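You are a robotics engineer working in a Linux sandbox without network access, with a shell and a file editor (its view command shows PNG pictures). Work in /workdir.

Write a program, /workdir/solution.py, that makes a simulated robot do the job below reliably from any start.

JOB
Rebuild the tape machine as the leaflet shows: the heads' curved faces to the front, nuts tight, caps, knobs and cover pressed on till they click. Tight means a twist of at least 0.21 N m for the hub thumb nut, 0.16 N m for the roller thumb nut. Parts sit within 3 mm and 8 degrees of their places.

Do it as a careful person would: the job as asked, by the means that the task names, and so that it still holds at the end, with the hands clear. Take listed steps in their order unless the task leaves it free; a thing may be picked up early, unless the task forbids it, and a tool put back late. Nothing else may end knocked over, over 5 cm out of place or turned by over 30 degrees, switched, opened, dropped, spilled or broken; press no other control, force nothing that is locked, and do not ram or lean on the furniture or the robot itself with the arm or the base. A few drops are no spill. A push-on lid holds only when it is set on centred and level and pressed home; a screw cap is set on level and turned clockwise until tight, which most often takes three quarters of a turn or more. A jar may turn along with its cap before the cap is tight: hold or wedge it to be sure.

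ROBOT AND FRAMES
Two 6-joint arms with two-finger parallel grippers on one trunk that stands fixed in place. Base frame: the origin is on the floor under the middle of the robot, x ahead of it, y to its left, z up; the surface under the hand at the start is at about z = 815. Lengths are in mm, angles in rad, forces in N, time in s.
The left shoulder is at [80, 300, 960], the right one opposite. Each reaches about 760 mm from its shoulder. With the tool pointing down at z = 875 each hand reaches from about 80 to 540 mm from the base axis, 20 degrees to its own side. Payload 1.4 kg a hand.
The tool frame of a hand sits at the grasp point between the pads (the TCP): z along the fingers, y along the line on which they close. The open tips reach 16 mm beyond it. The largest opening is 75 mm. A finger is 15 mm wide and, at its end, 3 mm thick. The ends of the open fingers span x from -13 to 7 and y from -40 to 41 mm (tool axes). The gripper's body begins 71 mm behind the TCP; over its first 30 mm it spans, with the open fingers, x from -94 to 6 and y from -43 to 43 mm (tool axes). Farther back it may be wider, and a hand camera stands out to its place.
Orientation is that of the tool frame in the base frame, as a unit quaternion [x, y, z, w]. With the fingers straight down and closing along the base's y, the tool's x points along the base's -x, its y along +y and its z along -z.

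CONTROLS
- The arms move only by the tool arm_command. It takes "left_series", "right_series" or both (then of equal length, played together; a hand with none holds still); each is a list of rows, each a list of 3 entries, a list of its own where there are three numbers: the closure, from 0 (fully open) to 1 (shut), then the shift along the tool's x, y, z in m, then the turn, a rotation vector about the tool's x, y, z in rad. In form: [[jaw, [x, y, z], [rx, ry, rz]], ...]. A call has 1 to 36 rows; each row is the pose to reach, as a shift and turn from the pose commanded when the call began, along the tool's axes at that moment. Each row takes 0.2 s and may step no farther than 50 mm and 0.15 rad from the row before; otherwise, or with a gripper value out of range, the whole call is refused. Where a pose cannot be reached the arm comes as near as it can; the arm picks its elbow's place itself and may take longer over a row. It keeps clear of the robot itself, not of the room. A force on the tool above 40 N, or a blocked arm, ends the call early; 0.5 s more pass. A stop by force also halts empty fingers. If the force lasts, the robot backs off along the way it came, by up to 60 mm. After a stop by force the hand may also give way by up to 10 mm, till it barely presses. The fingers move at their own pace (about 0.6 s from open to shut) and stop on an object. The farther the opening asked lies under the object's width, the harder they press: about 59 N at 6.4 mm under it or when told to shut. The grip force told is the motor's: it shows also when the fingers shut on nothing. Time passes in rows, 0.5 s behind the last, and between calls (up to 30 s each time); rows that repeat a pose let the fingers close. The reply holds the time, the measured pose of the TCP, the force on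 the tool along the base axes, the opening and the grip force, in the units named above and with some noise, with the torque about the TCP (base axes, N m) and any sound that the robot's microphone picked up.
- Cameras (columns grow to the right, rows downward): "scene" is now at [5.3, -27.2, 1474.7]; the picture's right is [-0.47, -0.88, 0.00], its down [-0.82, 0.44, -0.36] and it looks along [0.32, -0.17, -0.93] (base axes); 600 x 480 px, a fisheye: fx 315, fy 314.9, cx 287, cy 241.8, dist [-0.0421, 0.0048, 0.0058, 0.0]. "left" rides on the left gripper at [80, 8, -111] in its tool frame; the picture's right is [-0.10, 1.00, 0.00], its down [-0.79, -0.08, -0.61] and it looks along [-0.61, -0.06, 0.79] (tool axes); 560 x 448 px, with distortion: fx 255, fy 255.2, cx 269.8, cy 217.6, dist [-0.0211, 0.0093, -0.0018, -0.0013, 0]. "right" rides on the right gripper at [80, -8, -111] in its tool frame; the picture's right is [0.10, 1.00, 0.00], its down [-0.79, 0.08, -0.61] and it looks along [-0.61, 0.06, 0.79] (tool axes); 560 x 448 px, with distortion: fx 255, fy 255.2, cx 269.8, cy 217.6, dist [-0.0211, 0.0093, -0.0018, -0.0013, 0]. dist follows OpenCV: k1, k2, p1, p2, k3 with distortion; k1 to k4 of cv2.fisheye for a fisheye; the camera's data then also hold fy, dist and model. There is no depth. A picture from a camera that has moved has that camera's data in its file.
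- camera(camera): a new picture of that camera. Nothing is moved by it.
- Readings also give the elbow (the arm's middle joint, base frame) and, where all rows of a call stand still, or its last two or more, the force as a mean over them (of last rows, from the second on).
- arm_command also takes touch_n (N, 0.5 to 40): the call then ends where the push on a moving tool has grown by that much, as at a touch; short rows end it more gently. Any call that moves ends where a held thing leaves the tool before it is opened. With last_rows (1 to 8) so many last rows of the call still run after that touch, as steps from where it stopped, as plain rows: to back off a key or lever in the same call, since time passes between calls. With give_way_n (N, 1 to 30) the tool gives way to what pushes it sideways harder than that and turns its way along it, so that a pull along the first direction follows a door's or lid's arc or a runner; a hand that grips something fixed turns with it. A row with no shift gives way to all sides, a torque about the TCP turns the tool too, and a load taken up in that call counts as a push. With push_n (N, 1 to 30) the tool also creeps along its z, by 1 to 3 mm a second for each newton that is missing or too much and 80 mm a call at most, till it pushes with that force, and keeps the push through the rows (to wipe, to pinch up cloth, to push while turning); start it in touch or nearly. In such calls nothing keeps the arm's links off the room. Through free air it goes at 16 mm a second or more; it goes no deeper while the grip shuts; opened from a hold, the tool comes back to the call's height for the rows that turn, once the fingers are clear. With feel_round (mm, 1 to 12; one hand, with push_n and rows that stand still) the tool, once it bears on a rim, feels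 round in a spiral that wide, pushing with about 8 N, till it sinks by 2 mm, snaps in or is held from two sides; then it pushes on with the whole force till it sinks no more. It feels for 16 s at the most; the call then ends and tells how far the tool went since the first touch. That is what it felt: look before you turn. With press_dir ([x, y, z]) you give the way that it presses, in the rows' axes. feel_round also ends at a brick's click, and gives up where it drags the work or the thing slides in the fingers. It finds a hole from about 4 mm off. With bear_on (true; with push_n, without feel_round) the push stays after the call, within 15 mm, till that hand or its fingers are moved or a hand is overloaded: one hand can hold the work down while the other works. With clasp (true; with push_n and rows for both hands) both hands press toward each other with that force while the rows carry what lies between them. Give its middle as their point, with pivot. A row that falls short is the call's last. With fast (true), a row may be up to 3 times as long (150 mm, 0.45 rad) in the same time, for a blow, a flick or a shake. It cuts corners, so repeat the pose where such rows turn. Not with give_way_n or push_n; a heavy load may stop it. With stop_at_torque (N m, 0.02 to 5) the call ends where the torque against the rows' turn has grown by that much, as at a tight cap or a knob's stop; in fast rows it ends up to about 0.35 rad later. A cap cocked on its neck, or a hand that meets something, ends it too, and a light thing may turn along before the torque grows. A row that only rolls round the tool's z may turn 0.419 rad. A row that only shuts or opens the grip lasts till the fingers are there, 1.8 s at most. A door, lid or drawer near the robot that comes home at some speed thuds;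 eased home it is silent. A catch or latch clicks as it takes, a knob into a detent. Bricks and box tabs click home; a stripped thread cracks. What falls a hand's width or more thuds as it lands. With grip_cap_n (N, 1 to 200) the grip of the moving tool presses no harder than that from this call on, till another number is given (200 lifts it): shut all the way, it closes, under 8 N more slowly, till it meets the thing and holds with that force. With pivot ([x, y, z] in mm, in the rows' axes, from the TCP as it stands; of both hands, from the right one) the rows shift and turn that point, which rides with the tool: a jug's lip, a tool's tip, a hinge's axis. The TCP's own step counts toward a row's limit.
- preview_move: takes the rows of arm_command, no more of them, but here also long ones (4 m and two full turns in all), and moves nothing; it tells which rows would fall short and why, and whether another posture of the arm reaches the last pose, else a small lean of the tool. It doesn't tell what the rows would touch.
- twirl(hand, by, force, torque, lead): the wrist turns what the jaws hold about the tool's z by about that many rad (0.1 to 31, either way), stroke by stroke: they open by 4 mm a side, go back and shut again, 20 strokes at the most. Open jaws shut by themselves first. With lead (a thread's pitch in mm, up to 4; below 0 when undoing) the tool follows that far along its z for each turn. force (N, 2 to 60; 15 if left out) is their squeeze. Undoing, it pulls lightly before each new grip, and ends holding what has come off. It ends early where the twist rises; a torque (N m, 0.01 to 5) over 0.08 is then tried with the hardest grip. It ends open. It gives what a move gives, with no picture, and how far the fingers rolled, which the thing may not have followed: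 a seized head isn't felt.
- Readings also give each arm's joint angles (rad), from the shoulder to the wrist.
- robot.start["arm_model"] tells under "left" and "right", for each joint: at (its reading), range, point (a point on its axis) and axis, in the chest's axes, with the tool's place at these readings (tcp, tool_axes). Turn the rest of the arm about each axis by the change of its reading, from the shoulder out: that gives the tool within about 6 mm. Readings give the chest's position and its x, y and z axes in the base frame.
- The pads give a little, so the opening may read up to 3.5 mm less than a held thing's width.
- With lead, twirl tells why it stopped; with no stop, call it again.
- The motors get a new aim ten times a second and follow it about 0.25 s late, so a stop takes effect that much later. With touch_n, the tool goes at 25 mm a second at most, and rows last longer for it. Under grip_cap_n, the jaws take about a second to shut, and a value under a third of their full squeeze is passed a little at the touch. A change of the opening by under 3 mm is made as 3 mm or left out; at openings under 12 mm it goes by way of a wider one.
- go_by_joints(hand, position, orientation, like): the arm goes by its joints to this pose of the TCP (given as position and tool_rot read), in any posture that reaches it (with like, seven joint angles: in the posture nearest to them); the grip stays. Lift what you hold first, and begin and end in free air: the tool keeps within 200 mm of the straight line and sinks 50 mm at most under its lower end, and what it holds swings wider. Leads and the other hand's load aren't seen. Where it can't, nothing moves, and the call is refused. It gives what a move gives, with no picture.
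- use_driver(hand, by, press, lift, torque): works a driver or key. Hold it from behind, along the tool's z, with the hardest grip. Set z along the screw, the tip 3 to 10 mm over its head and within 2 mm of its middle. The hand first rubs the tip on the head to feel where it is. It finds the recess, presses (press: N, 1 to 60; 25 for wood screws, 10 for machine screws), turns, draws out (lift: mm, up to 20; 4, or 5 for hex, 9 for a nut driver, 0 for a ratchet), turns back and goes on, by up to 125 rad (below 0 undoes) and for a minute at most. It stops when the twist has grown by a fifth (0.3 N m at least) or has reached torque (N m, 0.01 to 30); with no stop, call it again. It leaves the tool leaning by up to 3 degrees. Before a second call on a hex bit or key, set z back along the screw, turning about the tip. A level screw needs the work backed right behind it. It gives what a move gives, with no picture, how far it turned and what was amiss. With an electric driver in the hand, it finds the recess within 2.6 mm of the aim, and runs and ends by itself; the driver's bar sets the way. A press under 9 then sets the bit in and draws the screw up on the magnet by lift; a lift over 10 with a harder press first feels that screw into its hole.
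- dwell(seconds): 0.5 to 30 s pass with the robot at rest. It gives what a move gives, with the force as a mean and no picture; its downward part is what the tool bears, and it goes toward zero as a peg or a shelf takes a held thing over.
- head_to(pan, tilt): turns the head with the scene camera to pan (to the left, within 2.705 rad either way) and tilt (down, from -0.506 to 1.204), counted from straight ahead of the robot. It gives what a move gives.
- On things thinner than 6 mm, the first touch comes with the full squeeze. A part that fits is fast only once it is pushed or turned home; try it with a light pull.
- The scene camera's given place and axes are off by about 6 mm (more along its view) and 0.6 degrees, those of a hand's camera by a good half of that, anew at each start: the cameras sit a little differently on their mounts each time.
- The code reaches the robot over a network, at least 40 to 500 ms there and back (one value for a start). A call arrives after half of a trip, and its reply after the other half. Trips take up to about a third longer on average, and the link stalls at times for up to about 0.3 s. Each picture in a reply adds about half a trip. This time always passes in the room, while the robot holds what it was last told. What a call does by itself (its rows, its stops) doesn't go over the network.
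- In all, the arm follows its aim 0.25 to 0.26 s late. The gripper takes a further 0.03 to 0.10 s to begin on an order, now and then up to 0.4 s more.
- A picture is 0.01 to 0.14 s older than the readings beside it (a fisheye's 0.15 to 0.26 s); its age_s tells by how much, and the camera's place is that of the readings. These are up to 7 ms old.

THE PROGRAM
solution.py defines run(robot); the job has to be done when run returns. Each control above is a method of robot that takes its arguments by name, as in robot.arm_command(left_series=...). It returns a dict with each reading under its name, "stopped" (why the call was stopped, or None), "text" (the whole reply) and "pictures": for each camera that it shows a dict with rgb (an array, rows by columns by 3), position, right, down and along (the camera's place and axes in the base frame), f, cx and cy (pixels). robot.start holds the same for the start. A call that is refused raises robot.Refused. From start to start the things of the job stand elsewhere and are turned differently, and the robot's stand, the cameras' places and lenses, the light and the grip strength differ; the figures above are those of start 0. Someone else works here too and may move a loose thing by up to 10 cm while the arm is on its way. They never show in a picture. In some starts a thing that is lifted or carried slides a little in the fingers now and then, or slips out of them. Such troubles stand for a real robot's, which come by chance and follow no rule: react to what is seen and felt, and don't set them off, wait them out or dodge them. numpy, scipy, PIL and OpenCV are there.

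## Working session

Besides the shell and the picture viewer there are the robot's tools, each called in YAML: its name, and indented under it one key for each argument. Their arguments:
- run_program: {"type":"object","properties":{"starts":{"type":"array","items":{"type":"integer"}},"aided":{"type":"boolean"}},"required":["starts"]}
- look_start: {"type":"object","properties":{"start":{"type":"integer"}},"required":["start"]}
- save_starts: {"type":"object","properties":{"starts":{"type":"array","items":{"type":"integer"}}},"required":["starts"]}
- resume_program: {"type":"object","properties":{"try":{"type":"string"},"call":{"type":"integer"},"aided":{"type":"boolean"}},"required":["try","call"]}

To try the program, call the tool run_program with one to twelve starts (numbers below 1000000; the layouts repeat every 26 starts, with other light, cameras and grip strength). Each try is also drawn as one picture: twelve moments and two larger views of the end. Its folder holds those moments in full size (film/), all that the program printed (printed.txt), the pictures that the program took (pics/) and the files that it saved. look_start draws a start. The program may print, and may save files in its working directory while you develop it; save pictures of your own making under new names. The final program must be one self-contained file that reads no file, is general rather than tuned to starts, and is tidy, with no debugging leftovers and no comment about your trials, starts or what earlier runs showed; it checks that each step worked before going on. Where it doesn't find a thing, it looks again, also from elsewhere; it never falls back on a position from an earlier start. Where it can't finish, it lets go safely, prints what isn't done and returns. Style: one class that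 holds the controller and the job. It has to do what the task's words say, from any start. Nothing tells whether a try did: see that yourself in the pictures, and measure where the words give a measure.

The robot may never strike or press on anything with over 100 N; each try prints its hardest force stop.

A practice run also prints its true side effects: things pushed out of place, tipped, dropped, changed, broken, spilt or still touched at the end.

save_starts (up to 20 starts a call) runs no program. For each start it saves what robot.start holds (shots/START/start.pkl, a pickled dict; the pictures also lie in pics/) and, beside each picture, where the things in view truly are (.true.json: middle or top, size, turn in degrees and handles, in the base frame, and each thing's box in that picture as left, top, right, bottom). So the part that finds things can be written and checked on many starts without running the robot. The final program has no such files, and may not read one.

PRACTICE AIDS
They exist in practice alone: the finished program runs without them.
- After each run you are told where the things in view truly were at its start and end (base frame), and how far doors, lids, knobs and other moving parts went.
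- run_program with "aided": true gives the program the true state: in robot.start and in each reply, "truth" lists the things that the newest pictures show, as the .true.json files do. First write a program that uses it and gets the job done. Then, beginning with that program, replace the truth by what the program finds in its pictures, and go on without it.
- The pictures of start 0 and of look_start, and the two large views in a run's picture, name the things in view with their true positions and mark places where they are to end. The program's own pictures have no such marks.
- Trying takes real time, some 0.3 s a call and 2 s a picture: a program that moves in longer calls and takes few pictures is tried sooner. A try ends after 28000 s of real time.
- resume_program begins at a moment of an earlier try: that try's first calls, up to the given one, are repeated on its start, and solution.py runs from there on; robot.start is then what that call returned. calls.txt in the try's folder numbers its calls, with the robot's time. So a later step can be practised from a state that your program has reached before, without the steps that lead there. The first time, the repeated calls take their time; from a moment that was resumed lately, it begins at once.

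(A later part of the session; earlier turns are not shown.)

run_program:
  starts: [1,6,9,10,17,19,23,25]
  aided: true

```text
start 1: the program ran to its end; ended at 314 s after 98 calls; force stops 1, the hardest at 40 N; side effects: none; picture: runs/026_start1/film.png
truly, at the start (base frame, mm): reel table middle [314.0, 97.0, 747.0], turned 26.0 degrees; hub adaptor middle [698.0, 139.0, 753.0], turned -23.0 degrees; guide roller middle [342.0, -13.0, 750.0], turned -95.0 degrees; reel table middle [654.0, -186.0, 747.0], turned -106.0 degrees; hub adaptor middle [655.0, -320.0, 753.0], turned -74.0 degrees; guide roller middle [329.0, -713.0, 750.0], turned -53.0 degrees; erase head middle [414.0, 71.0, 751.0], turned -78.0 degrees; record head middle [300.0, -80.0, 751.0], turned -91.0 degrees; playback head middle [542.0, -44.0, 751.0], turned -84.0 degrees; capstan sleeve middle [533.0, 237.0, 752.0], turned 85.0 degrees; pinch roller middle [429.0, -526.0, 750.0], turned -41.0 degrees; hub thumb nut middle [418.0, -56.0, 748.0], turned -118.0 degrees; roller cap middle [521.0, 141.0, 747.0], turned -51.0 degrees; level knob middle [448.0, 167.0, 750.0], turned -7.0 degrees; hub thumb nut middle [616.0, -487.0, 748.0], turned -78.0 degrees; roller cap middle [540.0, -747.0, 747.0], turned 154.0 degrees
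truly, at the end (base frame, mm): reel table middle [314.0, 97.0, 747.0], turned 26.0 degrees; hub adaptor middle [698.0, 139.0, 753.0], turned -23.0 degrees; guide roller middle [342.0, -13.0, 750.0], turned -95.0 degrees; reel table middle [665.0, -55.0, 747.0], turned -105.0 degrees; hub adaptor middle [655.0, -320.0, 753.0], turned -74.0 degrees; guide roller middle [329.0, -713.0, 750.0], turned -53.0 degrees; erase head middle [414.0, 71.0, 751.0], turned -78.0 degrees; record head middle [300.0, -80.0, 751.0], turned -91.0 degrees; playback head middle [542.0, -44.0, 751.0], turned -84.0 degrees; capstan sleeve middle [533.0, 237.0, 752.0], turned 85.0 degrees; pinch roller middle [429.0, -526.0, 750.0], turned -41.0 degrees; hub thumb nut middle [418.0, -56.0, 748.0], turned -118.0 degrees; roller cap middle [521.0, 141.0, 747.0], turned -51.0 degrees; level knob middle [448.0, 167.0, 750.0], turned -7.0 degrees; hub thumb nut middle [365.0, 40.0, 748.0], turned 12.0 degrees; roller cap middle [540.0, -747.0, 747.0], turned 154.0 degrees
[]

start 6: the program ran to its end; ended at 1101 s after 350 calls; force stops 0; side effects: tm cover is still touched; picture: runs/026_start6/film.png
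truly, at the start (base frame, mm): reel table middle [382.0, 550.0, 747.0], turned 102.0 degrees; hub adaptor middle [491.0, 333.0, 753.0], turned 11.0 degrees; guide roller middle [473.0, 419.0, 750.0], turned 137.0 degrees; reel table middle [227.0, -393.0, 747.0], turned -157.0 degrees; hub adaptor middle [582.0, -369.0, 753.0], turned -22.0 degrees; guide roller middle [562.0, -289.0, 750.0], turned 170.0 degrees; erase head middle [252.0, 345.0, 751.0], turned -102.0 degrees; record head middle [222.0, 195.0, 751.0], turned -98.0 degrees; playback head middle [250.0, 265.0, 751.0], turned -75.0 degrees; capstan sleeve middle [528.0, 270.0, 752.0], turned 118.0 degrees; pinch roller middle [245.0, -488.0, 750.0], turned -66.0 degrees; hub thumb nut middle [337.0, 254.0, 748.0], turned -69.0 degrees; roller cap middle [419.0, 325.0, 747.0], turned 8.0 degrees; level knob middle [288.0, 422.0, 750.0], turned -66.0 degrees; hub thumb nut middle [288.0, -238.0, 748.0], turned -2.0 degrees; roller cap middle [301.0, -339.0, 747.0], turned -101.0 degrees
truly, at the end (base frame, mm): reel table middle [382.0, 550.0, 747.0], turned 102.0 degrees; hub adaptor middle [491.0, 333.0, 753.0], turned 11.0 degrees; guide roller middle [473.0, 419.0, 750.0], turned 137.0 degrees; reel table middle [227.0, -393.0, 747.0], turned -157.0 degrees; hub adaptor middle [582.0, -369.0, 753.0], turned -22.0 degrees; guide roller middle [562.0, -289.0, 750.0], turned 170.0 degrees; erase head middle [252.0, 345.0, 751.0], turned -102.0 degrees; record head middle [222.0, 195.0, 751.0], turned -98.0 degrees; playback head middle [250.0, 265.0, 751.0], turned -75.0 degrees; capstan sleeve middle [528.0, 270.0, 752.0], turned 118.0 degrees; hub thumb nut middle [337.0, 254.0, 748.0], turned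 -69.0 degrees; roller cap middle [419.0, 325.0, 747.0], turned 8.0 degrees; level knob middle [288.0, 422.0, 750.0], turned -66.0 degrees; hub thumb nut middle [288.0, -238.0, 748.0], turned -2.0 degrees; roller cap middle [301.0, -339.0, 747.0], turned -101.0 degrees; level knob middle [371.0, -313.0, 750.0], turned 39.0 degrees

start 9: the program ran to its end; ended at 1101 s after 438 calls; force stops 0; side effects: none; picture: runs/026_start9/film.png
truly, at the start (base frame, mm): reel table middle [492.0, 503.0, 747.0], turned -26.0 degrees; hub adaptor middle [635.0, 248.0, 753.0], turned 143.0 degrees; hub adaptor middle [419.0, -561.0, 753.0], turned 176.0 degrees; guide roller middle [729.0, -244.0, 750.0], turned 28.0 degrees; record head middle [379.0, 218.0, 751.0], turned -71.0 degrees; playback head middle [446.0, 206.0, 751.0], turned -69.0 degrees; capstan sleeve middle [367.0, 136.0, 752.0], turned -43.0 degrees; pinch roller middle [581.0, -488.0, 750.0], turned -163.0 degrees; hub thumb nut middle [433.0, 273.0, 748.0], turned 122.0 degrees; level knob middle [385.0, 363.0, 750.0], turned -148.0 degrees; hub thumb nut middle [471.0, -271.0, 748.0], turned 29.0 degrees; roller cap middle [539.0, -350.0, 747.0], turned 90.0 degrees; level knob middle [461.0, -408.0, 750.0], turned -70.0 degrees; head cover middle [397.0, -384.0, 757.0], turned -90.0 degrees; roller thumb nut middle [485.0, -341.0, 748.0], turned -20.0 degrees; tape machine deck rewind key middle [399.0, -73.0, 785.0], slid to -0.0 (shut 0.0, open 2.0)
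truly, at the end (base frame, mm): reel table middle [492.0, 503.0, 747.0], turned -26.0 degrees; hub adaptor middle [635.0, 248.0, 753.0], turned 143.0 degrees; guide roller middle [675.0, 6.0, 750.0], turned -136.0 degrees; reel table middle [691.0, -71.0, 747.0], turned 63.0 degrees; hub adaptor middle [419.0, -561.0, 753.0], turned 176.0 degrees; guide roller middle [729.0, -244.0, 750.0], turned 28.0 degrees; erase head middle [533.0, 321.0, 751.0], turned 77.0 degrees; record head middle [379.0, 218.0, 751.0], turned -71.0 degrees; playback head middle [446.0, 206.0, 751.0], turned -69.0 degrees; capstan sleeve middle [367.0, 136.0, 752.0], turned -43.0 degrees; pinch roller middle [581.0, -488.0, 750.0], turned -163.0 degrees; hub thumb nut middle [433.0, 273.0, 748.0], turned 122.0 degrees; level knob middle [385.0, 363.0, 750.0], turned -148.0 degrees; hub thumb nut middle [471.0, -271.0, 748.0], turned 29.0 degrees; roller cap middle [539.0, -350.0, 747.0], turned 90.0 degrees; level knob middle [461.0, -408.0, 750.0], turned -70.0 degrees
truly, parts that move: tape machine deck rewind key slides from 0 (shut) to 2 (open) mm: -0 at the start, -0 to -0 on the way, -0 at the end; tape machine deck record key slides from 0 (shut) to 2 (open) mm: -0 at the start, -0 to -0 on the way, -0 at the end

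start 10: the program ran to its end; ended at 330 s after 75 calls; force stops 0; side effects: none; picture: runs/026_start10/film.png
truly, at the start (base frame, mm): reel table middle [476.0, 362.0, 747.0], turned 176.0 degrees; hub adaptor middle [502.0, 479.0, 753.0], turned 61.0 degrees; guide roller middle [320.0, 586.0, 750.0], turned -69.0 degrees; reel table middle [516.0, -295.0, 747.0], turned 92.0 degrees; hub adaptor middle [486.0, -182.0, 753.0], turned -170.0 degrees; guide roller middle [230.0, 61.0, 750.0], turned -57.0 degrees; erase head middle [300.0, 423.0, 751.0], turned -89.0 degrees; record head middle [231.0, 379.0, 751.0], turned -96.0 degrees; playback head middle [284.0, 353.0, 751.0], turned -56.0 degrees; capstan sleeve middle [374.0, 300.0, 752.0], turned -120.0 degrees; pinch roller middle [324.0, -402.0, 750.0], turned 70.0 degrees; hub thumb nut middle [331.0, 291.0, 748.0], turned -93.0 degrees; roller cap middle [413.0, 492.0, 747.0], turned 66.0 degrees; level knob middle [235.0, 459.0, 750.0], turned 169.0 degrees; hub thumb nut middle [370.0, -154.0, 748.0], turned -104.0 degrees; roller cap middle [476.0, -354.0, 747.0], turned -87.0 degrees
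truly, at the end (base frame, mm): reel table middle [476.0, 362.0, 747.0], turned 176.0 degrees; hub adaptor middle [502.0, 479.0, 753.0], turned 61.0 degrees; guide roller middle [320.0, 586.0, 750.0], turned -69.0 degrees; reel table middle [516.0, -295.0, 747.0], turned 92.0 degrees; hub adaptor middle [486.0, -182.0, 753.0], turned -170.0 degrees; guide roller middle [230.0, 61.0, 750.0], turned -57.0 degrees; erase head middle [300.0, 423.0, 751.0], turned -89.0 degrees; record head middle [231.0, 379.0, 751.0], turned -96.0 degrees; playback head middle [284.0, 353.0, 751.0], turned -56.0 degrees; capstan sleeve middle [374.0, 300.0, 752.0], turned -120.0 degrees; pinch roller middle [324.0, -402.0, 750.0], turned 70.0 degrees; hub thumb nut middle [331.0, 291.0, 748.0], turned -93.0 degrees; level knob middle [235.0, 459.0, 750.0], turned 169.0 degrees; hub thumb nut middle [370.0, -154.0, 748.0], turned -104.0 degrees; roller cap middle [476.0, -354.0, 747.0], turned -87.0 degrees; level knob middle [394.0, -300.0, 750.0], turned -17.0 degrees
[('guide roller', [-145.0, -11.0]), ('head cover', [-233.0, 95.0])]

start 17: the program ran to its end; ended at 600 s after 177 calls; force stops 0; side effects: none; picture: runs/026_start17/film.png
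truly, at the start (base frame, mm): reel table middle [656.0, 255.0, 747.0], turned -16.0 degrees; hub adaptor middle [343.0, 573.0, 753.0], turned 75.0 degrees; guide roller middle [469.0, 640.0, 750.0], turned -107.0 degrees; reel table middle [615.0, -159.0, 747.0], turned 132.0 degrees; hub adaptor middle [347.0, -389.0, 753.0], turned 112.0 degrees; guide roller middle [656.0, -279.0, 750.0], turned 16.0 degrees; erase head middle [352.0, 446.0, 751.0], turned 14.0 degrees; record head middle [428.0, 465.0, 751.0], turned -109.0 degrees; playback head middle [400.0, 396.0, 751.0], turned -110.0 degrees; capstan sleeve middle [311.0, 325.0, 752.0], turned 117.0 degrees; pinch roller middle [591.0, -332.0, 750.0], turned -114.0 degrees; hub thumb nut middle [508.0, 406.0, 748.0], turned -72.0 degrees; roller cap middle [404.0, 522.0, 747.0], turned -79.0 degrees; level knob middle [307.0, 496.0, 750.0], turned -118.0 degrees; hub thumb nut middle [419.0, -158.0, 748.0], turned -90.0 degrees; roller cap middle [437.0, -268.0, 747.0], turned -107.0 degrees
truly, at the end (base frame, mm): reel table middle [657.0, 241.0, 747.0], turned -13.0 degrees; hub adaptor middle [343.0, 573.0, 753.0], turned 75.0 degrees; guide roller middle [469.0, 640.0, 750.0], turned -107.0 degrees; reel table middle [615.0, -159.0, 747.0], turned 132.0 degrees; hub adaptor middle [347.0, -389.0, 753.0], turned 112.0 degrees; guide roller middle [656.0, -279.0, 750.0], turned 16.0 degrees; erase head middle [352.0, 446.0, 751.0], turned 14.0 degrees; record head middle [428.0, 465.0, 751.0], turned -109.0 degrees; playback head middle [400.0, 396.0, 751.0], turned -110.0 degrees; pinch roller middle [591.0, -332.0, 750.0], turned -114.0 degrees; hub thumb nut middle [508.0, 406.0, 748.0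], turned -72.0 degrees; level knob middle [307.0, 496.0, 750.0], turned -118.0 degrees; hub thumb nut middle [419.0, -158.0, 748.0], turned -90.0 degrees; roller cap middle [437.0, -268.0, 747.0], turned -107.0 degrees; level knob middle [314.0, -288.0, 750.0], turned -86.0 degrees; head cover middle [366.0, -210.0, 757.0], turned -92.0 degrees
[('reel table', [182.0, 119.0]), ('head cover', [-113.0, -335.0]), ('hub adaptor', [-128.0, -507.0]), ('pinch roller', [118.0, -452.0]), ('level knob', [-158.0, -407.0]), ('guide roller', [179.0, -398.0]), ('head cover', [-225.0, -474.0])]

start 19: the program ran to its end; ended at 356 s after 113 calls; force stops 0; side effects: none; picture: runs/026_start19/film.png
truly, at the start (base frame, mm): hub adaptor middle [492.0, 577.0, 753.0], turned 0.0 degrees; guide roller middle [417.0, 688.0, 750.0], turned 16.0 degrees; reel table middle [655.0, 70.0, 747.0], turned 64.0 degrees; hub adaptor middle [315.0, 98.0, 753.0], turned -153.0 degrees; guide roller middle [334.0, -174.0, 750.0], turned 141.0 degrees; erase head middle [422.0, 534.0, 751.0], turned -116.0 degrees; record head middle [319.0, 529.0, 751.0], turned -75.0 degrees; playback head middle [348.0, 461.0, 751.0], turned 159.0 degrees; capstan sleeve middle [304.0, 617.0, 752.0], turned 147.0 degrees; hub thumb nut middle [570.0, 461.0, 748.0], turned -115.0 degrees; level knob middle [364.0, 581.0, 750.0], turned -71.0 degrees; hub thumb nut middle [584.0, -75.0, 748.0], turned -125.0 degrees; roller cap middle [570.0, -147.0, 747.0], turned -53.0 degrees; level knob middle [430.0, -175.0, 750.0], turned -92.0 degrees; head cover middle [367.0, -97.0, 757.0], turned -164.0 degrees; roller thumb nut middle [487.0, -112.0, 748.0], turned -96.0 degrees
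truly, at the end (base frame, mm): reel table middle [678.0, 399.0, 747.0], turned -91.0 degrees; hub adaptor middle [492.0, 577.0, 753.0], turned 0.0 degrees; guide roller middle [417.0, 688.0, 750.0], turned 16.0 degrees; reel table middle [627.0, -42.0, 747.0], turned 69.0 degrees; hub adaptor middle [315.0, 98.0, 753.0], turned -153.0 degrees; guide roller middle [334.0, -174.0, 750.0], turned 141.0 degrees; erase head middle [422.0, 534.0, 751.0], turned -116.0 degrees; record head middle [319.0, 529.0, 751.0], turned -75.0 degrees; playback head middle [348.0, 461.0, 751.0], turned 159.0 degrees; pinch roller middle [379.0, 503.0, 750.0], turned 81.0 degrees; hub thumb nut middle [570.0, 461.0, 748.0], turned -115.0 degrees; roller cap middle [583.0, 543.0, 747.0], turned -125.0 degrees; level knob middle [364.0, 581.0, 750.0], turned -71.0 degrees; hub thumb nut middle [584.0, -75.0, 748.0], turned -125.0 degrees; level knob middle [430.0, -175.0, 750.0], turned -92.0 degrees; head cover middle [350.0, -78.0, 757.0], turned -45.0 degrees
truly, parts that move: tape machine deck rewind key slides from 0 (shut) to 2 (open) mm: -0 at the start, -0 to -0 on the way, -0 at the end; tape machine deck record key slides from 0 (shut) to 2 (open) mm: -0 at the start, -0 to -0 on the way, -0 at the end
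[]

start 23: the program ran to its end; ended at 271 s after 100 calls; force stops 0; side effects: none; picture: runs/026_start23/film.png
truly, at the start (base frame, mm): reel table middle [364.0, 139.0, 747.0], turned 111.0 degrees; hub adaptor middle [372.0, 255.0, 753.0], turned -168.0 degrees; guide roller middle [796.0, 403.0, 750.0], turned -179.0 degrees; reel table middle [711.0, 91.0, 747.0], turned 130.0 degrees; hub adaptor middle [385.0, -363.0, 753.0], turned -63.0 degrees; guide roller middle [549.0, -385.0, 750.0], turned -14.0 degrees; erase head middle [359.0, 395.0, 751.0], turned -86.0 degrees; record head middle [374.0, 346.0, 751.0], turned -106.0 degrees; playback head middle [466.0, 358.0, 751.0], turned -71.0 degrees; pinch roller middle [709.0, -417.0, 750.0], turned 149.0 degrees; hub thumb nut middle [545.0, 390.0, 748.0], turned -63.0 degrees; level knob middle [422.0, 469.0, 750.0], turned -15.0 degrees; hub thumb nut middle [634.0, -197.0, 748.0], turned -118.0 degrees; roller cap middle [510.0, -307.0, 747.0], turned 19.0 degrees; level knob middle [556.0, -242.0, 750.0], turned -84.0 degrees; head cover middle [399.0, -259.0, 757.0], turned -91.0 degrees
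truly, at the end (base frame, mm): reel table middle [364.0, 139.0, 747.0], turned 111.0 degrees; hub adaptor middle [372.0, 255.0, 753.0], turned -168.0 degrees; guide roller middle [796.0, 403.0, 750.0], turned -179.0 degrees; reel table middle [711.0, 91.0, 747.0], turned 130.0 degrees; hub adaptor middle [394.0, -436.0, 753.0], turned -61.0 degrees; guide roller middle [549.0, -385.0, 750.0], turned -14.0 degrees; erase head middle [359.0, 395.0, 751.0], turned -86.0 degrees; record head middle [374.0, 346.0, 751.0], turned -106.0 degrees; playback head middle [466.0, 358.0, 751.0], turned -71.0 degrees; capstan sleeve middle [441.0, 280.0, 752.0], turned -172.0 degrees; pinch roller middle [709.0, -417.0, 750.0], turned 149.0 degrees; hub thumb nut middle [545.0, 390.0, 748.0], turned -63.0 degrees; roller cap middle [609.0, 349.0, 747.0], turned -154.0 degrees; level knob middle [422.0, 469.0, 750.0], turned -15.0 degrees; hub thumb nut middle [634.0, -197.0, 748.0], turned -118.0 degrees; roller cap middle [510.0, -307.0, 747.0], turned 19.0 degrees
[('guide roller', [270.0, 331.0]), ('reel table', [187.0, 17.0])]

start 25: the program ran to its end; ended at 441 s after 81 calls; force stops 0; side effects: none; picture: runs/026_start25/film.png
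truly, at the start (base frame, mm): reel table middle [528.0, 603.0, 747.0], turned 18.0 degrees; hub adaptor middle [548.0, 348.0, 753.0], turned 19.0 degrees; guide roller middle [427.0, 414.0, 750.0], turned -126.0 degrees; reel table middle [544.0, -129.0, 747.0], turned -85.0 degrees; hub adaptor middle [601.0, -337.0, 753.0], turned 65.0 degrees; guide roller middle [380.0, -370.0, 750.0], turned -46.0 degrees; erase head middle [356.0, 489.0, 751.0], turned -57.0 degrees; record head middle [245.0, 438.0, 751.0], turned 150.0 degrees; playback head middle [415.0, 338.0, 751.0], turned -76.0 degrees; capstan sleeve middle [193.0, 264.0, 752.0], turned 79.0 degrees; pinch roller middle [233.0, 137.0, 750.0], turned -156.0 degrees; hub thumb nut middle [366.0, 375.0, 748.0], turned -107.0 degrees; roller cap middle [487.0, 485.0, 747.0], turned -92.0 degrees; level knob middle [425.0, 551.0, 750.0], turned -76.0 degrees; hub thumb nut middle [410.0, -179.0, 748.0], turned -105.0 degrees; roller cap middle [490.0, -263.0, 747.0], turned -49.0 degrees
truly, at the end (base frame, mm): reel table middle [528.0, 603.0, 747.0], turned 18.0 degrees; hub adaptor middle [548.0, 348.0, 753.0], turned 19.0 degrees; guide roller middle [427.0, 414.0, 750.0], turned -126.0 degrees; reel table middle [544.0, -129.0, 747.0], turned -85.0 degrees; hub adaptor middle [601.0, -337.0, 753.0], turned 65.0 degrees; guide roller middle [380.0, -370.0, 750.0], turned -46.0 degrees; erase head middle [356.0, 489.0, 751.0], turned -57.0 degrees; record head middle [245.0, 438.0, 751.0], turned 150.0 degrees; playback head middle [415.0, 338.0, 751.0], turned -76.0 degrees; pinch roller middle [233.0, 137.0, 750.0], turned -156.0 degrees; hub thumb nut middle [366.0, 375.0, 748.0], turned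 -107.0 degrees; level knob middle [425.0, 551.0, 750.0], turned -76.0 degrees; hub thumb nut middle [410.0, -179.0, 748.0], turned -105.0 degrees; roller cap middle [490.0, -263.0, 747.0], turned -49.0 degrees; level knob middle [349.0, -228.0, 750.0], turned -135.0 degrees; head cover middle [252.0, -209.0, 757.0], turned -106.0 degrees
[('pinch roller', [-143.0, 16.0]), ('capstan sleeve', [-182.0, 143.0]), ('head cover', [-231.0, 46.0]), ('pinch roller', [-229.0, -170.0])]
```

```bash
cd /workdir/dev; wc -l src/*; cat f.sh; ls ../runs | tail -20
```

```text
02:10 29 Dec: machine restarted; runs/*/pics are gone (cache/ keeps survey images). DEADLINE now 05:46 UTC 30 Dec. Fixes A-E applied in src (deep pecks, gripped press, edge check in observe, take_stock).
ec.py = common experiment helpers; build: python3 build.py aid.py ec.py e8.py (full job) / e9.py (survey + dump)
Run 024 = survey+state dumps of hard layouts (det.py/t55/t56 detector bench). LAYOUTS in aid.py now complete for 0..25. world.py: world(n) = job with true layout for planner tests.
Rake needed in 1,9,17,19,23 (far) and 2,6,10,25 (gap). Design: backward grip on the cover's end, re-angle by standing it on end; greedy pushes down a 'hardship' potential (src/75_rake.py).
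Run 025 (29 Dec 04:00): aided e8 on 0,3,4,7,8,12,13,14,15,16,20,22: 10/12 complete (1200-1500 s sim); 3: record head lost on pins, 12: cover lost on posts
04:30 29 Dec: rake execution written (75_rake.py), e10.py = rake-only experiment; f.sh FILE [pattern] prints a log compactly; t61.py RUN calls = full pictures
   138 src/10_head.py
   158 src/20_geom.py
   171 src/30_cam.py
   244 src/40_models.py
   228 src/45_find.py
   280 src/50_class.py
   156 src/55_see.py
   207 src/60_plan.py
   385 src/70_act.py
   200 src/75_rake.py
   124 src/80_job.py
  2291 total
#!/bin/bash
grep -v -E "${2:-settle|measure| down| grip}" $1 | sed -E 's/np.float64//g; s/array//g; s/([0-9]\.[0-9]{2})[0-9]+/\1/g; s/[()]//g; s/\[ /[/g; s/ \]/]/g' | tr -s ' ' | cut -c1-${3:-150}
025_start0
025_start12
025_start13
025_start14
025_start15
025_start16
025_start20
025_start22
025_start3
025_start4
025_start7
025_start8
026_start1
026_start10
026_start17
026_start19
026_start23
026_start25
026_start6
026_start9
```

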